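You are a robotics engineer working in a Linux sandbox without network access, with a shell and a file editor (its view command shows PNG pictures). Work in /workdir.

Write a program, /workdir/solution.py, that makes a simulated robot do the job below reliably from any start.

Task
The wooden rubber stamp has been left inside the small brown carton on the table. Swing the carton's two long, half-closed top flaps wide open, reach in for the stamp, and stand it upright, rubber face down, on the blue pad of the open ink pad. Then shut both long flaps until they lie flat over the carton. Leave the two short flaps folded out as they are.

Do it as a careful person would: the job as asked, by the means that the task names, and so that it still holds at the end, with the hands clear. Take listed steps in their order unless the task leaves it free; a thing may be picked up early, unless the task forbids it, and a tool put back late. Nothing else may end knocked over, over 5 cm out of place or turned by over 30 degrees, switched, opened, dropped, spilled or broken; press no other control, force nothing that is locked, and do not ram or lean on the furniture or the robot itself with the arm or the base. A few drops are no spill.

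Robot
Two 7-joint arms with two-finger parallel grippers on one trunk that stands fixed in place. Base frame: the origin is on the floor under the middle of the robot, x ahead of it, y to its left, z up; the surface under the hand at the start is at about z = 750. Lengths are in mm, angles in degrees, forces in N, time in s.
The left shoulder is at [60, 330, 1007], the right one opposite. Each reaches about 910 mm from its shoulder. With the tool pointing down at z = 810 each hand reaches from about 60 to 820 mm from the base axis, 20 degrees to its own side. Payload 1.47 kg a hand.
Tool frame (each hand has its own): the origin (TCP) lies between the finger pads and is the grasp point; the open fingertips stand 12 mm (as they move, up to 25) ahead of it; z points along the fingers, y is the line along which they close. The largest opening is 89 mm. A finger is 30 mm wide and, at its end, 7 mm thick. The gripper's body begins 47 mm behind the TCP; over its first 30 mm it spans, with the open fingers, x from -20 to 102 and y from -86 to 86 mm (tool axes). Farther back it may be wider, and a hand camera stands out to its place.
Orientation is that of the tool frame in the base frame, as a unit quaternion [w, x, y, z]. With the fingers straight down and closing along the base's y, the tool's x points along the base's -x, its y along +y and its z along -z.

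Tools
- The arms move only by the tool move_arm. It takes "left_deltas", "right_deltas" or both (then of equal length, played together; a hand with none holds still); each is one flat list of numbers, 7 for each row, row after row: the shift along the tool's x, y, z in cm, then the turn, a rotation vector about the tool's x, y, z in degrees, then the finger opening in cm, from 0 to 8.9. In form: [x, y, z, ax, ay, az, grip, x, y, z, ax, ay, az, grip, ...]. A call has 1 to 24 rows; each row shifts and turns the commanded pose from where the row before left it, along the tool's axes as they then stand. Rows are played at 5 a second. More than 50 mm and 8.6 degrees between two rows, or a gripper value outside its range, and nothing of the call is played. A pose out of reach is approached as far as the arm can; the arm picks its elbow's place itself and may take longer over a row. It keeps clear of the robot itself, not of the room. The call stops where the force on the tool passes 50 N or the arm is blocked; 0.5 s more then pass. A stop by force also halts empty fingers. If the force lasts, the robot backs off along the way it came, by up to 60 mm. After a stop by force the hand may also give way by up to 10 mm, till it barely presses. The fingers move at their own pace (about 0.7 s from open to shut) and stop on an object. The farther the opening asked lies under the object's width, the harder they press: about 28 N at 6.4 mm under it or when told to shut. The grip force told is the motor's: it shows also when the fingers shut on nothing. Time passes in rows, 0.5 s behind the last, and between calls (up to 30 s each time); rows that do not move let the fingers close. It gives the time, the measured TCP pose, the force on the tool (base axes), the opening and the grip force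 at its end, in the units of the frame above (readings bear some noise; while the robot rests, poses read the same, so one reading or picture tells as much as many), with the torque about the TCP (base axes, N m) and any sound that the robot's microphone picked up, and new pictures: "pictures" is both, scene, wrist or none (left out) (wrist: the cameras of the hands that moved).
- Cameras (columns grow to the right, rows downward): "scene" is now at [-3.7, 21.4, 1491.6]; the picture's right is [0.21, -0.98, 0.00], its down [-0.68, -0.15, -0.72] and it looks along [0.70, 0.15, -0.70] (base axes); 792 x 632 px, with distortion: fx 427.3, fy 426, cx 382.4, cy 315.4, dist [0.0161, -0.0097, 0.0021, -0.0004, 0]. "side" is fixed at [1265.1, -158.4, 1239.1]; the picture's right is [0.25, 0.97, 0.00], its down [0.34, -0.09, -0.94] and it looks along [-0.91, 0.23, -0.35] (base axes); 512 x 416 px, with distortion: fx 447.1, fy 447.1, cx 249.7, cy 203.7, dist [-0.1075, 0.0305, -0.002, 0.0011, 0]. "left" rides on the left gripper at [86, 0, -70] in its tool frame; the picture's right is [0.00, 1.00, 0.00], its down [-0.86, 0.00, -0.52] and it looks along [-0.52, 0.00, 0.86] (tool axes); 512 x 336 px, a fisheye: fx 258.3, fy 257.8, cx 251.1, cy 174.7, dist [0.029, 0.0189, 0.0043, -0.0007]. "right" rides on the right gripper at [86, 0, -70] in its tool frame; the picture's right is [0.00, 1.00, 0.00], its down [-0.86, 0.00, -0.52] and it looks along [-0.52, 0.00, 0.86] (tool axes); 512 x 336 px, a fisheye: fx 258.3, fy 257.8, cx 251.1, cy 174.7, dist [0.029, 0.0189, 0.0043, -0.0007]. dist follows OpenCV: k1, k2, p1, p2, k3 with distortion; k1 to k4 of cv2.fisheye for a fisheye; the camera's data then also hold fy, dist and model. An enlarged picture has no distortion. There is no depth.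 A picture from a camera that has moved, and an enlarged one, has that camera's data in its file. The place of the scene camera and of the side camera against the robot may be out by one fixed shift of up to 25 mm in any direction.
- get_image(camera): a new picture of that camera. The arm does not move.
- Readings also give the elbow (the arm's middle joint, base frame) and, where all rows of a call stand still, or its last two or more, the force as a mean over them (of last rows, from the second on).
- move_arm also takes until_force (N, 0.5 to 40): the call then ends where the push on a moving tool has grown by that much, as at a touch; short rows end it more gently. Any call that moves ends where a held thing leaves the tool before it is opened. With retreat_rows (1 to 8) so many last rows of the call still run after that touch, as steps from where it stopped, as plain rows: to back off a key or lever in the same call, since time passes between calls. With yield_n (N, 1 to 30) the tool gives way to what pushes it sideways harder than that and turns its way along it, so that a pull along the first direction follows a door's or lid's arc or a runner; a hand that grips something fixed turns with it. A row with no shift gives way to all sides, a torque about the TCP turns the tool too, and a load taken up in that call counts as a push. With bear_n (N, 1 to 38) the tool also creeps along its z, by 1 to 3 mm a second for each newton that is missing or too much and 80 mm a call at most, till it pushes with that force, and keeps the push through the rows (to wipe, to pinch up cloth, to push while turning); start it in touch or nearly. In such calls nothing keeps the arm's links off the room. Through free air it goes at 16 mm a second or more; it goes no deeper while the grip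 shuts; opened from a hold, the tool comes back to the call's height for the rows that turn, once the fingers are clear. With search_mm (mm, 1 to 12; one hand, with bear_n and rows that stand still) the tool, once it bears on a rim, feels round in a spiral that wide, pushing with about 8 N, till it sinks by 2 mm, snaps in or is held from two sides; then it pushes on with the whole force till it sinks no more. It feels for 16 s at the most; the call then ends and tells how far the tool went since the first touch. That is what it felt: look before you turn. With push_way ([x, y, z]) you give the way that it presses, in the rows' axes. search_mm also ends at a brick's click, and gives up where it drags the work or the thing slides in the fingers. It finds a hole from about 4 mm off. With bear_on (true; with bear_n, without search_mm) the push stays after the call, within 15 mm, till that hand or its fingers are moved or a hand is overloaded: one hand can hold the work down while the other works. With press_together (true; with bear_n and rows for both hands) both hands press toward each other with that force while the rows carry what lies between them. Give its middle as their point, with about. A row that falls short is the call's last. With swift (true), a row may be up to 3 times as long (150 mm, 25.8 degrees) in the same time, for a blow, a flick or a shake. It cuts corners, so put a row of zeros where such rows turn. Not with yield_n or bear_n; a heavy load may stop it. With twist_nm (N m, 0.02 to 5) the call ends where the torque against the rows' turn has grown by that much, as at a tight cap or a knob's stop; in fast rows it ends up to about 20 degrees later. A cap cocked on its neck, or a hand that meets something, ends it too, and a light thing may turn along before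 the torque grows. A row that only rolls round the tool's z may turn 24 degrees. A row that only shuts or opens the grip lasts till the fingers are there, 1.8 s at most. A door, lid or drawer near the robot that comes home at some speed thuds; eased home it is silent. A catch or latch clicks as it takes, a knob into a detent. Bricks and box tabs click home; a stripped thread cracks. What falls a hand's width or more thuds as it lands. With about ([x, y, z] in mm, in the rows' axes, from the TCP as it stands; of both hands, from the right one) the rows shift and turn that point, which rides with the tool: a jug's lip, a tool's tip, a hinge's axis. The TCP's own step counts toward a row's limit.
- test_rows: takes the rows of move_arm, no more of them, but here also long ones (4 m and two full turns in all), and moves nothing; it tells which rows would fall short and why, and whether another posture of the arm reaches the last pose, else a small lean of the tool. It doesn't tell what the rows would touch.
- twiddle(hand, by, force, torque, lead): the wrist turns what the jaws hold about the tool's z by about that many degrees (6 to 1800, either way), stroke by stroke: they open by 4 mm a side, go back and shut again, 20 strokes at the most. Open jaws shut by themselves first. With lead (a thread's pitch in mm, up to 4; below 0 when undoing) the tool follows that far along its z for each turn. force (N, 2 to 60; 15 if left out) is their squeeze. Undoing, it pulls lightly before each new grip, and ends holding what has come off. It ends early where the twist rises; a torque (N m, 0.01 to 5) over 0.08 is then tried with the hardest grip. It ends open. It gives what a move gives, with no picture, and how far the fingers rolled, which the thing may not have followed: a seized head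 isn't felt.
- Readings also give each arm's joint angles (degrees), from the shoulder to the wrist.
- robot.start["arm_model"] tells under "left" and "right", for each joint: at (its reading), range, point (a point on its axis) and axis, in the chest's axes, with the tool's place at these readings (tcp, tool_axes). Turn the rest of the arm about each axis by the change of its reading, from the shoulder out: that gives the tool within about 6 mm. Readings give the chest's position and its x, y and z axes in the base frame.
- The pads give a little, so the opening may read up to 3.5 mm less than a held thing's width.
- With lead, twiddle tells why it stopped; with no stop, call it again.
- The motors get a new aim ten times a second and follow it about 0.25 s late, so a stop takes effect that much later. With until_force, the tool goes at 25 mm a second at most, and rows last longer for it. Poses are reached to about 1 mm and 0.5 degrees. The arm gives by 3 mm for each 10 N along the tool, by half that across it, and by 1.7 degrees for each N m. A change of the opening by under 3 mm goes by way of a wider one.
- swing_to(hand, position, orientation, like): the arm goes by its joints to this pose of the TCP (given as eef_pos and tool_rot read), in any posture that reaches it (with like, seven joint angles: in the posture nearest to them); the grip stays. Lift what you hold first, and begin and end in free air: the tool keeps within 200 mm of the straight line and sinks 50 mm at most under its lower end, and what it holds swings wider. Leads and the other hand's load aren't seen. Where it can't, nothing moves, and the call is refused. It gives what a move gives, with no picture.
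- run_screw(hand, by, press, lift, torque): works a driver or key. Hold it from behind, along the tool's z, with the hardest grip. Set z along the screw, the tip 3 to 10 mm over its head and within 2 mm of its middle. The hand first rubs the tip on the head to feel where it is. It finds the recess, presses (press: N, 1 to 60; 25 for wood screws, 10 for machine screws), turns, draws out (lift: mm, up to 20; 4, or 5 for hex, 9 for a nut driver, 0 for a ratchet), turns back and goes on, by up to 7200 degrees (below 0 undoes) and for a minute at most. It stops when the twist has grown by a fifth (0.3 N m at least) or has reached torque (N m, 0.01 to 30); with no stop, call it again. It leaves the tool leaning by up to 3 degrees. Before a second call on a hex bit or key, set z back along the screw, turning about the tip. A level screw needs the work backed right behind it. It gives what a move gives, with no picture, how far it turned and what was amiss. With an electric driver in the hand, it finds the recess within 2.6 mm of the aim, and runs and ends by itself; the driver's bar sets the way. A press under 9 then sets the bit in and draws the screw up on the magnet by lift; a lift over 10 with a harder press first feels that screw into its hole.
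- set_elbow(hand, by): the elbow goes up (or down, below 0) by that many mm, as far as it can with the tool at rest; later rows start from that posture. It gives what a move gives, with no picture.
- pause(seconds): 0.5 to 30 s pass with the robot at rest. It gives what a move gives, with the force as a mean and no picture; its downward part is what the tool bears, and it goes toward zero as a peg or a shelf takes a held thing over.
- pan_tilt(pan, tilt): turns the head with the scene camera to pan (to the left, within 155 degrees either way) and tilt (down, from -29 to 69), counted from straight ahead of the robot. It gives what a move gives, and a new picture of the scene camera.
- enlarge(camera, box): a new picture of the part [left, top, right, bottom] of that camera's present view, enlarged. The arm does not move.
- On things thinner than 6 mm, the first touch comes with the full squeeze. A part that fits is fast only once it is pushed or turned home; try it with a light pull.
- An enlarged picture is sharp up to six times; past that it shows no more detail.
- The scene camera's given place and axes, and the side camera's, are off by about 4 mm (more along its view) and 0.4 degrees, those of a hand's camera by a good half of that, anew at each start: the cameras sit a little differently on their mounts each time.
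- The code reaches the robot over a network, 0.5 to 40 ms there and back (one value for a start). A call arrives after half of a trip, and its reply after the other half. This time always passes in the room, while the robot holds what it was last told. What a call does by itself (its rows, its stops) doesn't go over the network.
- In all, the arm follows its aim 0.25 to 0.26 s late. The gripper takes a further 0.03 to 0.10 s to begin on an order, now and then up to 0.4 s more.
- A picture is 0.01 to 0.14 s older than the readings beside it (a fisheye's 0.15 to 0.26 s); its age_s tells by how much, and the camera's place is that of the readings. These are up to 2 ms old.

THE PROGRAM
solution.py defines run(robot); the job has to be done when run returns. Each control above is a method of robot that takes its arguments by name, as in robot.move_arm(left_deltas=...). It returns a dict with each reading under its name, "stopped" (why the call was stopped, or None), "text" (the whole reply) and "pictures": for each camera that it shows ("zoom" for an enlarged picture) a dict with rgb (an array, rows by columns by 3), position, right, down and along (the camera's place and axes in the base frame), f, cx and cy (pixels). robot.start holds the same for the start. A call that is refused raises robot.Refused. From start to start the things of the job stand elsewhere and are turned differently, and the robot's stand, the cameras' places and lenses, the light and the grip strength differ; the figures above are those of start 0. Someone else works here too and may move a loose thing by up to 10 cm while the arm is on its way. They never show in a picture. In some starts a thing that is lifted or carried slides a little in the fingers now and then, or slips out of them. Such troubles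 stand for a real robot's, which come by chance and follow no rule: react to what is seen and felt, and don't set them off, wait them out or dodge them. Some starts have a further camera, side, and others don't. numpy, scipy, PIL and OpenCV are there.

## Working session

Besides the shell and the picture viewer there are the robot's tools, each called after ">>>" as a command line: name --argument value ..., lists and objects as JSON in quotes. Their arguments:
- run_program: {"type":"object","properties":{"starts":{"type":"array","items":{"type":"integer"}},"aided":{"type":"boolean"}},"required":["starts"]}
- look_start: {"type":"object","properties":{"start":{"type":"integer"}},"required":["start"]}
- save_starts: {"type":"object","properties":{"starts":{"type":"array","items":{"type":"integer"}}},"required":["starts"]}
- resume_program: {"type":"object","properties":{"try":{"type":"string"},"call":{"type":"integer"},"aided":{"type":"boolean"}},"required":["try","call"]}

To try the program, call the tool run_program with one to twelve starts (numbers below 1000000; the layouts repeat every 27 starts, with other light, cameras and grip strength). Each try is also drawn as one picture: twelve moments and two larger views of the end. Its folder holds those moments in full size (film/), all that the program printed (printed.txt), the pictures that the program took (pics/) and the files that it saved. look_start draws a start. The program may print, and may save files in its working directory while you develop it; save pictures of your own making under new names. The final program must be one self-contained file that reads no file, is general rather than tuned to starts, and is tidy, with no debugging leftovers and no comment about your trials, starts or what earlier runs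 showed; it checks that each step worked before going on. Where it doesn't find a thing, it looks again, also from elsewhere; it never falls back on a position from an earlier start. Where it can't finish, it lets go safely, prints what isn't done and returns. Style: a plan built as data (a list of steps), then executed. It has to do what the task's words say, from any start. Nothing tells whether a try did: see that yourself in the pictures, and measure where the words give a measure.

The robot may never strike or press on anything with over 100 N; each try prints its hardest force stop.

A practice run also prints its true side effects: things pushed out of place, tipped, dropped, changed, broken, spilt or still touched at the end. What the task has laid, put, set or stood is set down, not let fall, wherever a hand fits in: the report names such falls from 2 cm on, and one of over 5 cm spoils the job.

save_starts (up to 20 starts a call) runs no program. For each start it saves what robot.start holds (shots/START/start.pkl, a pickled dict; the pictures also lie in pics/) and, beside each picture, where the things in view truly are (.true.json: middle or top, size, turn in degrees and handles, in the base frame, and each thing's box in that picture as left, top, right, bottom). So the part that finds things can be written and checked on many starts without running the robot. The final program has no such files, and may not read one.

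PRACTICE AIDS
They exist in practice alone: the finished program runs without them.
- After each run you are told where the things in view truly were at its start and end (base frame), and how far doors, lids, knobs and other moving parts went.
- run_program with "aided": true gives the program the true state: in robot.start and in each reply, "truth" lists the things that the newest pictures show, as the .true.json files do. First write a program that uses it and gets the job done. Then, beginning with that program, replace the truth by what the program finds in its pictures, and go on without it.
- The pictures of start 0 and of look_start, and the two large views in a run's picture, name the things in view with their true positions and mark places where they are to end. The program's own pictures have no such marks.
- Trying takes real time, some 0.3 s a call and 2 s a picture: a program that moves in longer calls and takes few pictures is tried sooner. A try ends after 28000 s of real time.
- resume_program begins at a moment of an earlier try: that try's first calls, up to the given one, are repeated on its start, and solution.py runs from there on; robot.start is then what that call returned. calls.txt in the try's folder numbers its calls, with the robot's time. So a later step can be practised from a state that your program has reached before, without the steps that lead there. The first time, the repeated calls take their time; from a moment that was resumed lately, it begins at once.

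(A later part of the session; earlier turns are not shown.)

View /workdir/runs/038_start793045/film.png

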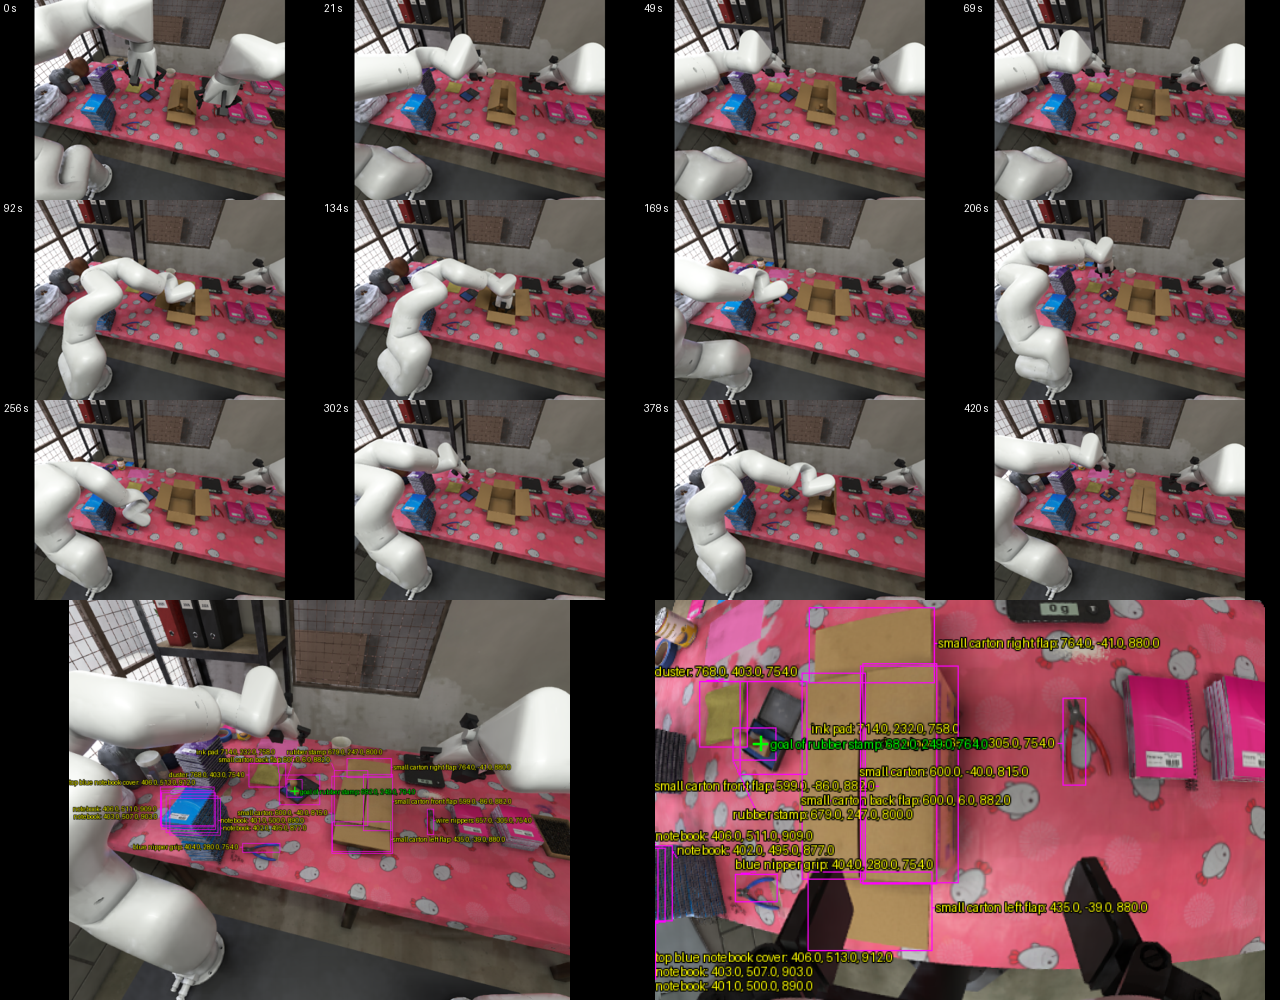

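>>> run_program --starts '[3421,117984,470311,982141,492134,662165]'

```text
start 3421: the program ran to its end; ended at 229 s after 151 calls; force stops 0; side effects: none; picture: runs/039_start3421/film.png
truly, at the start (base frame, mm): small carton front flap middle [650.0, -199.0, 911.0], turned to 42.0 degrees (shut 0.0, open 170.0); small carton back flap middle [650.0, -81.0, 911.0], turned to 42.0 degrees (shut 0.0, open 170.0); rubber stamp middle [650.0, -140.0, 790.0], turned -90.0 degrees; ink pad top [601.0, 321.0, 764.0], turned -152.0 degrees; small carton left flap middle [485.0, -140.0, 880.0], turned to 170.0 degrees (shut 0.0, open 170.0); top blue notebook cover middle [456.0, 413.0, 912.0], turned to -0.0 degrees (shut 0.0, open 178.0); notebook middle [456.0, 411.0, 909.0], turned -86.0 degrees; notebook middle [453.0, 407.0, 903.0], turned -87.0 degrees; notebook middle [448.0, 405.0, 896.0], turned -86.0 degrees; notebook middle [451.0, 400.0, 890.0], turned -86.0 degrees; notebook middle [451.0, 398.0, 883.0], turned -85.0 degrees; wire nippers middle [420.0, 185.0, 754.0], turned -94.0 degrees; notebook middle [452.0, 395.0, 877.0], turned -85.0 degrees; notebook middle [453.0, 394.0, 870.0], turned -86.0 degrees; notebook middle [451.0, 390.0, 864.0], turned -86.0 degrees; blue nipper grip middle [454.0, 180.0, 754.0], turned to 22.0 degrees (shut 22.0, open 0.0)
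truly, at the end (base frame, mm): small carton front flap middle [650.0, -184.0, 882.0], turned to -0.0 degrees (shut 0.0, open 170.0); small carton back flap middle [650.0, -92.0, 882.0], turned to -0.0 degrees (shut 0.0, open 170.0); rubber stamp middle [600.0, 319.0, 800.0], turned 27.0 degrees; ink pad top [601.0, 321.0, 764.0], turned -151.0 degrees; top blue notebook cover middle [456.0, 413.0, 912.0], turned to -0.0 degrees (shut 0.0, open 178.0); notebook middle [456.0, 411.0, 909.0], turned -86.0 degrees; notebook middle [453.0, 407.0, 903.0], turned -87.0 degrees; notebook middle [448.0, 405.0, 896.0], turned -86.0 degrees; notebook middle [451.0, 400.0, 890.0], turned -86.0 degrees; notebook middle [451.0, 398.0, 883.0], turned -85.0 degrees; notebook middle [452.0, 395.0, 877.0], turned -85.0 degrees; notebook middle [453.0, 394.0, 870.0], turned -86.0 degrees; notebook middle [451.0, 390.0, 864.0], turned -86.0 degrees; notebook middle [453.0, 389.0, 857.0], turned -85.0 degrees; notebook middle [450.0, 384.0, 851.0], turned -85.0 degrees; notebook middle [451.0, 384.0, 844.0], turned -86.0 degrees
truly, parts that move: small carton front flap turns from 0 (shut) to 170 (open) degrees: 42 at the start, -0 to 165.8 on the way, -0 at the end; small carton back flap turns from 0 (shut) to 170 (open) degrees: 42 at the start, -0 to 166.5 on the way, -0 at the end; small carton left flap turns from 0 (shut) to 170 (open) degrees: 170 at the start, 170 to 170 on the way, 170 at the end; top blue notebook cover turns from 0 (shut) to 178 (open) degrees: -0 at the start, -0 to -0 on the way, -0 at the end; blue nipper grip turns from 22 (shut) to 0 (open) degrees: 22 at the start, 22 to 22 on the way, 22 at the end; small carton right flap turns from 0 (shut) to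 170 (open) degrees: 170 at the start, 170 to 170 on the way, 170 at the end; red nipper grip turns from 22 (shut) to 0 (open) degrees: 22 at the start, 22 to 22 on the way, 22 at the end; top pink notebook cover turns from 0 (shut) to 178 (open) degrees: -0 at the start, -0 to -0 on the way, -0 at the end
Done.

start 117984: the program ran to its end; ended at 222 s after 148 calls; force stops 0; side effects: none; picture: runs/039_start117984/film.png
truly, at the start (base frame, mm): small carton front flap middle [650.0, -99.0, 911.0], turned to 42.0 degrees (shut 0.0, open 170.0); small carton back flap middle [650.0, 19.0, 911.0], turned to 42.0 degrees (shut 0.0, open 170.0); rubber stamp middle [650.0, -40.0, 790.0], turned -90.0 degrees; ink pad top [682.0, 162.0, 764.0], turned -86.0 degrees; small carton left flap middle [485.0, -40.0, 880.0], turned to 170.0 degrees (shut 0.0, open 170.0); wire nippers middle [420.0, 285.0, 754.0], turned -94.0 degrees; blue nipper grip middle [454.0, 280.0, 754.0], turned to 22.0 degrees (shut 22.0, open 0.0); notebook middle [453.0, 507.0, 903.0], turned -87.0 degrees; notebook middle [451.0, 500.0, 890.0], turned -86.0 degrees; notebook middle [448.0, 505.0, 896.0], turned -86.0 degrees; notebook middle [456.0, 511.0, 909.0], turned -86.0 degrees; top blue notebook cover middle [456.0, 513.0, 912.0], turned to -0.0 degrees (shut 0.0, open 178.0); notebook middle [451.0, 498.0, 883.0], turned -85.0 degrees; notebook middle [452.0, 495.0, 877.0], turned -85.0 degrees; notebook middle [453.0, 494.0, 870.0], turned -86.0 degrees; notebook middle [451.0, 490.0, 864.0], turned -86.0 degrees
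truly, at the end (base frame, mm): small carton front flap middle [649.0, -85.0, 882.0], turned to -0.0 degrees (shut 0.0, open 170.0); small carton back flap middle [650.0, 7.0, 882.0], turned to -0.0 degrees (shut 0.0, open 170.0); rubber stamp middle [685.0, 165.0, 800.0], turned -85.0 degrees; ink pad top [682.0, 163.0, 764.0], turned -86.0 degrees; small carton left flap middle [485.0, -38.0, 880.0], turned to 170.0 degrees (shut 0.0, open 170.0); ink pad middle [718.0, 166.0, 758.0], turned -86.0 degrees; small carton right flap middle [814.0, -41.0, 880.0], turned to 170.0 degrees (shut 0.0, open 170.0); small carton middle [650.0, -39.0, 815.0], turned 0.0 degrees; blue nipper grip middle [454.0, 280.0, 754.0], turned to 22.0 degrees (shut 22.0, open 0.0); wire nippers middle [707.0, -305.0, 754.0], turned 180.0 degrees; wire nippers middle [420.0, 285.0, 754.0], turned -94.0 degrees; red nipper grip middle [704.0, -339.0, 754.0], turned to 22.0 degrees (shut 22.0, open 0.0); duster middle [818.0, 403.0, 754.0]; notebook middle [456.0, 511.0, 909.0], turned -86.0 degrees; top blue notebook cover middle [456.0, 513.0, 912.0], turned to -0.0 degrees (shut 0.0, open 178.0); notebook middle [453.0, 507.0, 903.0], turned -87.0 degrees
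truly, parts that move: small carton front flap turns from 0 (shut) to 170 (open) degrees: 42 at the start, -0 to 166.4 on the way, -0 at the end; small carton back flap turns from 0 (shut) to 170 (open) degrees: 42 at the start, -0 to 166.4 on the way, -0 at the end; small carton left flap turns from 0 (shut) to 170 (open) degrees: 170 at the start, 170 to 170 on the way, 170 at the end; blue nipper grip turns from 22 (shut) to 0 (open) degrees: 22 at the start, 22 to 22 on the way, 22 at the end; top blue notebook cover turns from 0 (shut) to 178 (open) degrees: -0 at the start, -0 to -0 on the way, -0 at the end; small carton right flap turns from 0 (shut) to 170 (open) degrees: 170 at the start, 170 to 170 on the way, 170 at the end; red nipper grip turns from 22 (shut) to 0 (open) degrees: 22 at the start, 22 to 22 on the way, 22 at the end; top pink notebook cover turns from 0 (shut) to 178 (open) degrees: -0 at the start, -0 to -0 on the way, -0 at the end
Done.

start 470311: the program ran to its end; ended at 232 s after 158 calls; force stops 0; side effects: none; picture: runs/039_start470311/film.png
truly, at the start (base frame, mm): small carton front flap middle [600.0, -149.0, 911.0], turned to 42.0 degrees (shut 0.0, open 170.0); small carton back flap middle [600.0, -31.0, 911.0], turned to 42.0 degrees (shut 0.0, open 170.0); rubber stamp middle [600.0, -90.0, 790.0], turned -90.0 degrees; ink pad top [424.0, 100.0, 764.0], turned -93.0 degrees; small carton left flap middle [435.0, -90.0, 880.0], turned to 170.0 degrees (shut 0.0, open 170.0); ink pad middle [460.0, 98.0, 758.0], turned -93.0 degrees; wire nippers middle [370.0, 235.0, 754.0], turned -94.0 degrees; blue nipper grip middle [403.0, 230.0, 754.0], turned to 22.0 degrees (shut 22.0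, open 0.0); wire offcut middle [338.0, 295.0, 754.0], turned -80.0 degrees; small carton middle [600.0, -90.0, 815.0], turned 0.0 degrees; wire offcut middle [330.0, 310.0, 754.0], turned 30.0 degrees; wire offcut middle [340.0, 322.0, 754.0], turned -70.0 degrees; notebook middle [401.0, 450.0, 890.0], turned -86.0 degrees; notebook middle [403.0, 457.0, 903.0], turned -87.0 degrees; notebook middle [406.0, 461.0, 909.0], turned -86.0 degrees; notebook middle [398.0, 455.0, 896.0], turned -86.0 degrees
truly, at the end (base frame, mm): small carton front flap middle [600.0, -136.0, 882.0], turned to -0.0 degrees (shut 0.0, open 170.0); small carton back flap middle [600.0, -44.0, 882.0], turned to -0.0 degrees (shut 0.0, open 170.0); rubber stamp middle [425.0, 94.0, 800.0], turned -91.0 degrees; ink pad top [424.0, 100.0, 764.0], turned -93.0 degrees; small carton left flap middle [435.0, -89.0, 880.0], turned to 170.0 degrees (shut 0.0, open 170.0); small carton middle [600.0, -90.0, 815.0], turned 0.0 degrees; ink pad middle [460.0, 98.0, 758.0], turned -93.0 degrees; small carton right flap middle [765.0, -91.0, 880.0], turned to 170.0 degrees (shut 0.0, open 170.0); wire nippers middle [370.0, 235.0, 754.0], turned -94.0 degrees; blue nipper grip middle [403.0, 230.0, 754.0], turned to 22.0 degrees (shut 22.0, open 0.0); wire nippers middle [657.0, -355.0, 754.0], turned 180.0 degrees; red nipper grip middle [654.0, -389.0, 754.0], turned to 22.0 degrees (shut 22.0, open 0.0); wire offcut middle [338.0, 295.0, 754.0], turned -80.0 degrees; notebook middle [403.0, 457.0, 903.0], turned -87.0 degrees; notebook middle [406.0, 461.0, 909.0], turned -86.0 degrees; top blue notebook cover middle [406.0, 463.0, 912.0], turned to -0.0 degrees (shut 0.0, open 178.0)
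truly, parts that move: small carton front flap turns from 0 (shut) to 170 (open) degrees: 42 at the start, -0 to 166.4 on the way, -0 at the end; small carton back flap turns from 0 (shut) to 170 (open) degrees: 42 at the start, -0 to 166.2 on the way, -0 at the end; small carton left flap turns from 0 (shut) to 170 (open) degrees: 170 at the start, 170 to 170 on the way, 170 at the end; blue nipper grip turns from 22 (shut) to 0 (open) degrees: 22 at the start, 22 to 22 on the way, 22 at the end; top blue notebook cover turns from 0 (shut) to 178 (open) degrees: -0 at the start, -0 to -0 on the way, -0 at the end; small carton right flap turns from 0 (shut) to 170 (open) degrees: 170 at the start, 170 to 170 on the way, 170 at the end; red nipper grip turns from 22 (shut) to 0 (open) degrees: 22 at the start, 22 to 22 on the way, 22 at the end; top pink notebook cover turns from 0 (shut) to 178 (open) degrees: -0 at the start, -0 to -0 on the way, -0 at the end
Done.

start 982141: the program ran to its end; ended at 288 s after 174 calls; force stops 0; side effects: blue was pushed out of place; blue was pushed out of place; picture: runs/039_start982141/film.png
truly, at the start (base frame, mm): small carton front flap middle [650.0, -149.0, 911.0], turned to 42.0 degrees (shut 0.0, open 170.0); small carton back flap middle [650.0, -31.0, 911.0], turned to 42.0 degrees (shut 0.0, open 170.0); rubber stamp middle [650.0, -90.0, 790.0], turned -90.0 degrees; ink pad top [585.0, 77.0, 764.0], turned -19.0 degrees; small carton left flap middle [485.0, -90.0, 880.0], turned to 170.0 degrees (shut 0.0, open 170.0); wire nippers middle [420.0, 235.0, 754.0], turned -94.0 degrees; blue nipper grip middle [454.0, 230.0, 754.0], turned to 22.0 degrees (shut 22.0, open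 0.0); top blue notebook cover middle [456.0, 463.0, 912.0], turned to -0.0 degrees (shut 0.0, open 178.0); notebook middle [453.0, 457.0, 903.0], turned -87.0 degrees; notebook middle [456.0, 461.0, 909.0], turned -86.0 degrees; notebook middle [448.0, 455.0, 896.0], turned -86.0 degrees; notebook middle [451.0, 450.0, 890.0], turned -86.0 degrees; notebook middle [451.0, 448.0, 883.0], turned -85.0 degrees; notebook middle [452.0, 445.0, 877.0], turned -85.0 degrees; notebook middle [453.0, 444.0, 870.0], turned -86.0 degrees; notebook middle [451.0, 440.0, 864.0], turned -86.0 degrees
truly, at the end (base frame, mm): small carton front flap middle [650.0, -135.0, 882.0], turned to -0.0 degrees (shut 0.0, open 170.0); small carton back flap middle [650.0, -43.0, 882.0], turned to -0.0 degrees (shut 0.0, open 170.0); rubber stamp middle [583.0, 74.0, 800.0], turned 174.0 degrees; ink pad top [585.0, 77.0, 764.0], turned -19.0 degrees; small carton left flap middle [485.0, -89.0, 880.0], turned to 170.0 degrees (shut 0.0, open 170.0); ink pad middle [597.0, 111.0, 758.0], turned -19.0 degrees; small carton middle [650.0, -89.0, 815.0], turned 0.0 degrees; blue nipper grip middle [454.0, 230.0, 754.0], turned to 22.0 degrees (shut 22.0, open 0.0); wire nippers middle [420.0, 235.0, 754.0], turned -94.0 degrees; small carton right flap middle [815.0, -90.0, 880.0], turned to 170.0 degrees (shut 0.0, open 170.0); wire nippers middle [707.0, -355.0, 754.0], turned 180.0 degrees; red nipper grip middle [704.0, -389.0, 754.0], turned to 22.0 degrees (shut 22.0, open 0.0); top blue notebook cover middle [629.0, 369.0, 767.0], turned to -0.0 degrees (shut 0.0, open 178.0); notebook middle [629.0, 367.0, 763.0], turned -91.0 degrees; notebook middle [398.0, 429.0, 877.0], turned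 -103.0 degrees; notebook middle [403.0, 429.0, 871.0], turned -102.0 degrees
truly, parts that move: small carton front flap turns from 0 (shut) to 170 (open) degrees: 42 at the start, -0 to 166.8 on the way, -0 at the end; small carton back flap turns from 0 (shut) to 170 (open) degrees: 42 at the start, -0 to 166.2 on the way, -0 at the end; small carton left flap turns from 0 (shut) to 170 (open) degrees: 170 at the start, 170 to 170 on the way, 170 at the end; blue nipper grip turns from 22 (shut) to 0 (open) degrees: 22 at the start, 22 to 22 on the way, 22 at the end; top blue notebook cover turns from 0 (shut) to 178 (open) degrees: -0 at the start, -0 to -0 on the way, -0 at the end; small carton right flap turns from 0 (shut) to 170 (open) degrees: 170 at the start, 170 to 170 on the way, 170 at the end; red nipper grip turns from 22 (shut) to 0 (open) degrees: 22 at the start, 22 to 22 on the way, 22 at the end; top pink notebook cover turns from 0 (shut) to 178 (open) degrees: -0 at the start, -0 to -0 on the way, -0 at the end
Done.

start 492134: the program ran to its end; ended at 317 s after 189 calls; force stops 0; side effects: none; picture: runs/039_start492134/film.png
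truly, at the start (base frame, mm): small carton front flap middle [650.0, -99.0, 911.0], turned to 42.0 degrees (shut 0.0, open 170.0); small carton back flap middle [650.0, 19.0, 911.0], turned to 42.0 degrees (shut 0.0, open 170.0); rubber stamp middle [650.0, -40.0, 790.0], turned -90.0 degrees; ink pad top [612.0, 367.0, 764.0], turned -38.0 degrees; small carton left flap middle [485.0, -40.0, 880.0], turned to 170.0 degrees (shut 0.0, open 170.0); wire nippers middle [420.0, 285.0, 754.0], turned -94.0 degrees; blue nipper grip middle [454.0, 280.0, 754.0], turned to 22.0 degrees (shut 22.0, open 0.0); notebook middle [451.0, 500.0, 890.0], turned -86.0 degrees; notebook middle [448.0, 505.0, 896.0], turned -86.0 degrees; notebook middle [453.0, 507.0, 903.0], turned -87.0 degrees; notebook middle [451.0, 498.0, 883.0], turned -85.0 degrees; notebook middle [456.0, 511.0, 909.0], turned -86.0 degrees; top blue notebook cover middle [456.0, 513.0, 912.0], turned to -0.0 degrees (shut 0.0, open 178.0); notebook middle [452.0, 495.0, 877.0], turned -85.0 degrees; notebook middle [451.0, 490.0, 864.0], turned -86.0 degrees; notebook middle [453.0, 494.0, 870.0], turned -86.0 degrees
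truly, at the end (base frame, mm): small carton front flap middle [649.0, -87.0, 882.0], turned to -0.0 degrees (shut 0.0, open 170.0); small carton back flap middle [649.0, 5.0, 882.0], turned to -0.0 degrees (shut 0.0, open 170.0); rubber stamp middle [609.0, 367.0, 800.0], turned 137.0 degrees; ink pad top [612.0, 367.0, 764.0], turned -38.0 degrees; top blue notebook cover middle [456.0, 513.0, 912.0], turned to -0.0 degrees (shut 0.0, open 178.0); notebook middle [456.0, 511.0, 909.0], turned -86.0 degrees; notebook middle [453.0, 507.0, 903.0], turned -87.0 degrees; notebook middle [448.0, 505.0, 896.0], turned -86.0 degrees; notebook middle [451.0, 500.0, 890.0], turned -86.0 degrees; notebook middle [451.0, 498.0, 883.0], turned -85.0 degrees; notebook middle [452.0, 495.0, 877.0], turned -85.0 degrees; notebook middle [453.0, 494.0, 870.0], turned -86.0 degrees; notebook middle [451.0, 490.0, 864.0], turned -86.0 degrees; notebook middle [453.0, 489.0, 857.0], turned -85.0 degrees; notebook middle [450.0, 484.0, 851.0], turned -85.0 degrees; notebook middle [451.0, 484.0, 844.0], turned -86.0 degrees
truly, parts that move: small carton front flap turns from 0 (shut) to 170 (open) degrees: 42 at the start, -0 to 166.4 on the way, -0 at the end; small carton back flap turns from 0 (shut) to 170 (open) degrees: 42 at the start, -0 to 167.5 on the way, -0 at the end; small carton left flap turns from 0 (shut) to 170 (open) degrees: 170 at the start, 170 to 170 on the way, 170 at the end; blue nipper grip turns from 22 (shut) to 0 (open) degrees: 22 at the start, 22 to 22 on the way, 22 at the end; top blue notebook cover turns from 0 (shut) to 178 (open) degrees: -0 at the start, -0 to -0 on the way, -0 at the end; small carton right flap turns from 0 (shut) to 170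 (open) degrees: 170 at the start, 170 to 170 on the way, 170 at the end; red nipper grip turns from 22 (shut) to 0 (open) degrees: 22 at the start, 22 to 22 on the way, 22 at the end; top pink notebook cover turns from 0 (shut) to 178 (open) degrees: -0 at the start, -0 to -0 on the way, -0 at the end
stand the stamp on the ink pad: the stamp has slipped out
Done.

start 662165: the program ran to its end; ended at 218 s after 147 calls; force stops 0; side effects: none; picture: runs/039_start662165/film.png
truly, at the start (base frame, mm): small carton front flap middle [650.0, -149.0, 911.0], turned to 42.0 degrees (shut 0.0, open 170.0); small carton back flap middle [650.0, -31.0, 911.0], turned to 42.0 degrees (shut 0.0, open 170.0); rubber stamp middle [650.0, -90.0, 790.0], turned -90.0 degrees; ink pad top [639.0, 144.0, 764.0], turned 9.0 degrees; small carton left flap middle [485.0, -90.0, 880.0], turned to 170.0 degrees (shut 0.0, open 170.0); wire nippers middle [420.0, 235.0, 754.0], turned -94.0 degrees; blue nipper grip middle [454.0, 230.0, 754.0], turned to 22.0 degrees (shut 22.0, open 0.0); top blue notebook cover middle [456.0, 463.0, 912.0], turned to -0.0 degrees (shut 0.0, open 178.0); notebook middle [453.0, 457.0, 903.0], turned -87.0 degrees; notebook middle [456.0, 461.0, 909.0], turned -86.0 degrees; notebook middle [448.0, 455.0, 896.0], turned -86.0 degrees; notebook middle [451.0, 450.0, 890.0], turned -86.0 degrees; wire offcut middle [388.0, 295.0, 754.0], turned -80.0 degrees; notebook middle [451.0, 448.0, 883.0], turned -85.0 degrees; notebook middle [452.0, 445.0, 877.0], turned -85.0 degrees; notebook middle [453.0, 444.0, 870.0], turned -86.0 degrees
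truly, at the end (base frame, mm): small carton front flap middle [649.0, -138.0, 882.0], turned to -0.0 degrees (shut 0.0, open 170.0); small carton back flap middle [650.0, -46.0, 882.0], turned to -0.0 degrees (shut 0.0, open 170.0); rubber stamp middle [642.0, 141.0, 800.0], turned -172.0 degrees; ink pad top [639.0, 144.0, 764.0], turned 9.0 degrees; small carton left flap middle [485.0, -92.0, 880.0], turned to 170.0 degrees (shut 0.0, open 170.0); ink pad middle [633.0, 180.0, 758.0], turned 9.0 degrees; blue nipper grip middle [454.0, 230.0, 754.0], turned to 22.0 degrees (shut 22.0, open 0.0); small carton middle [649.0, -92.0, 815.0], turned 0.0 degrees; small carton right flap middle [814.0, -93.0, 880.0], turned to 170.0 degrees (shut 0.0, open 170.0); wire nippers middle [420.0, 235.0, 754.0], turned -94.0 degrees; notebook middle [456.0, 461.0, 909.0], turned -86.0 degrees; top blue notebook cover middle [456.0, 463.0, 912.0], turned to -0.0 degrees (shut 0.0, open 178.0); notebook middle [453.0, 457.0, 903.0], turned -87.0 degrees; notebook middle [451.0, 450.0, 890.0], turned -86.0 degrees; notebook middle [452.0, 445.0, 877.0], turned -85.0 degrees; notebook middle [451.0, 448.0, 883.0], turned -85.0 degrees
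truly, parts that move: small carton front flap turns from 0 (shut) to 170 (open) degrees: 42 at the start, -0 to 165.5 on the way, -0 at the end; small carton back flap turns from 0 (shut) to 170 (open) degrees: 42 at the start, -0 to 165.6 on the way, -0 at the end; small carton left flap turns from 0 (shut) to 170 (open) degrees: 170 at the start, 170 to 170 on the way, 170 at the end; blue nipper grip turns from 22 (shut) to 0 (open) degrees: 22 at the start, 22 to 22 on the way, 22 at the end; top blue notebook cover turns from 0 (shut) to 178 (open) degrees: -0 at the start, -0 to -0 on the way, -0 at the end; small carton right flap turns from 0 (shut) to 170 (open) degrees: 170 at the start, 170 to 170 on the way, 170 at the end; red nipper grip turns from 22 (shut) to 0 (open) degrees: 22 at the start, 22 to 22 on the way, 22 at the end; top pink notebook cover turns from 0 (shut) to 178 (open) degrees: -0 at the start, -0 to -0 on the way, -0 at the end
Done.
```

View /workdir/runs/039_start982141/film.png

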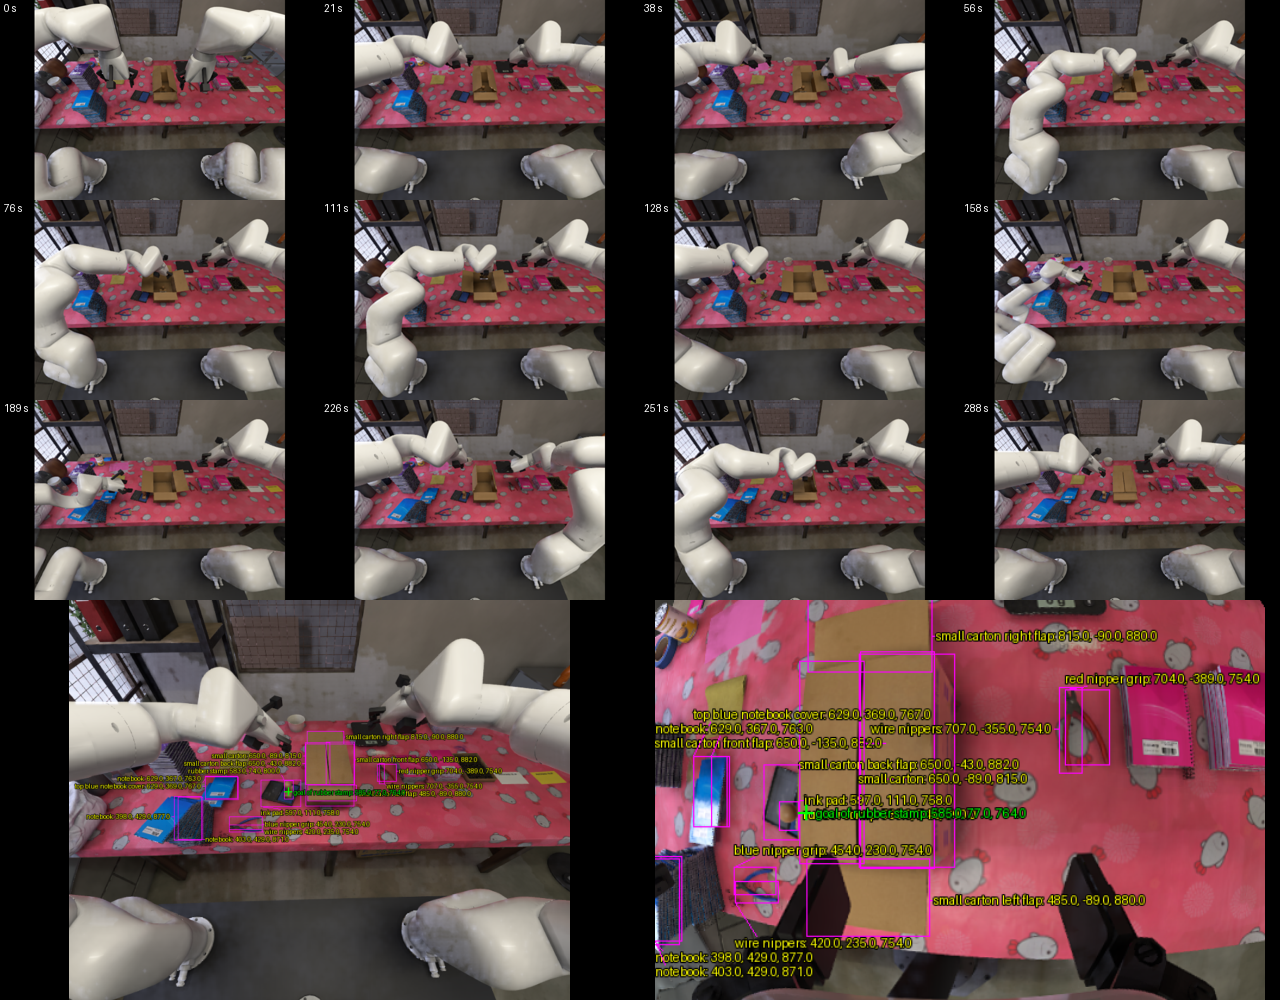

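```bash
cd /workdir && cp -r dev/src dev/src_039 && cat runs/039_start982141/calls.txt | cut -c1-170 | sed -n 50,130p; ls runs/039_start982141 runs/039_start982141/film; ls runs/039_start982141/pics | grep png | tr '\n' ' '; wc -l dev/src/*
```

```text
50 69.7 s move_arm
51 69.7 s test_rows
52 71.4 s move_arm
53 71.4 s get_image
54 71.4 s get_image
55 72.4 s test_rows
56 74.1 s move_arm
57 74.1 s test_rows
58 76.2 s move_arm
59 76.2 s enlarge
60 95.3 s test_rows
61 97.4 s move_arm
62 98.7 s move_arm
63 98.7 s get_image
64 98.7 s get_image
65 99.4 s enlarge
66 104.4 s move_arm
67 104.4 s enlarge
68 107.4 s move_arm
69 108.9 s move_arm
70 111.4 s move_arm
71 111.5 s test_rows
72 114.4 s move_arm
73 119.2 s move_arm
74 119.2 s enlarge
75 122.1 s move_arm
76 124.0 s move_arm
77 125.1 s move_arm
78 127.6 s move_arm
79 127.7 s test_rows
80 130.2 s move_arm
81 131.5 s move_arm
82 131.5 s enlarge
83 134.6 s test_rows
84 137.3 s move_arm
85 138.6 s move_arm
86 138.6 s enlarge
87 143.8 s move_arm
88 143.8 s enlarge
89 146.7 s move_arm
90 148.0 s move_arm
91 150.5 s move_arm
92 150.6 s test_rows
93 157.6 s move_arm
94 158.9 s set_elbow
95 164.7 s move_arm
96 164.7 s enlarge
97 168.1 s move_arm
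98 170.4 s move_arm
99 171.6 s move_arm
100 174.2 s move_arm
101 177.5 s move_arm
102 181.0 s swing_to
103 181.0 s test_rows
104 184.1 s move_arm
105 185.4 s move_arm
106 185.4 s enlarge
107 189.4 s test_rows
108 191.1 s move_arm
109 193.6 s move_arm
110 195.4 s swing_to
111 195.4 s test_rows
112 197.9 s move_arm
113 197.9 s get_image
114 197.9 s get_image
115 201.1 s move_arm
116 201.2 s test_rows
117 204.7 s move_arm
118 206.3 s move_arm
119 206.4 s test_rows
120 209.7 s move_arm
121 209.7 s get_image
122 209.7 s get_image
123 213.8 s move_arm
124 220.9 s move_arm
125 222.2 s move_arm
126 222.2 s test_rows
127 225.5 s move_arm
128 227.1 s move_arm
129 227.1 s test_rows
130 230.4 s move_arm
runs/039_start982141:
calls.txt
film
film.png
pics
printed.txt
solution.py

runs/039_start982141/film:
00_0s.png
01_21s.png
02_38s.png
03_56s.png
04_76s.png
05_111s.png
06_128s.png
07_158s.png
08_189s.png
09_226s.png
10_251s.png
11_288s.png
000_left.png 000_right.png 000_scene.png 000_side.png 004_left.png 005_right.png 010_left.png 011_right.png 015_zoom.png 016_left.png 019_left.png 020_right.png 027_left.png 028_right.png 041_left.png 042_right.png 049_left.png 050_right.png 063_left.png 064_right.png 070_zoom.png 075_left.png 076_right.png 077_zoom.png 080_zoom.png 089_zoom.png 098_zoom.png 103_zoom.png 106_zoom.png 115_zoom.png 127_zoom.png 135_left.png 136_right.png 144_left.png 145_right.png 157_left.png 158_right.png 165_left.png 166_right.png 177_left.png 178_right.png 184_left.png 185_right.png 196_left.png 198_right.png 201_zoom.png   293 dev/src/1_shapes.py
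  544 dev/src/2_vision.py
  326 dev/src/3_planning.py
  191 dev/src/4_robot.py
  504 dev/src/5_steps.py
 1858 total
```

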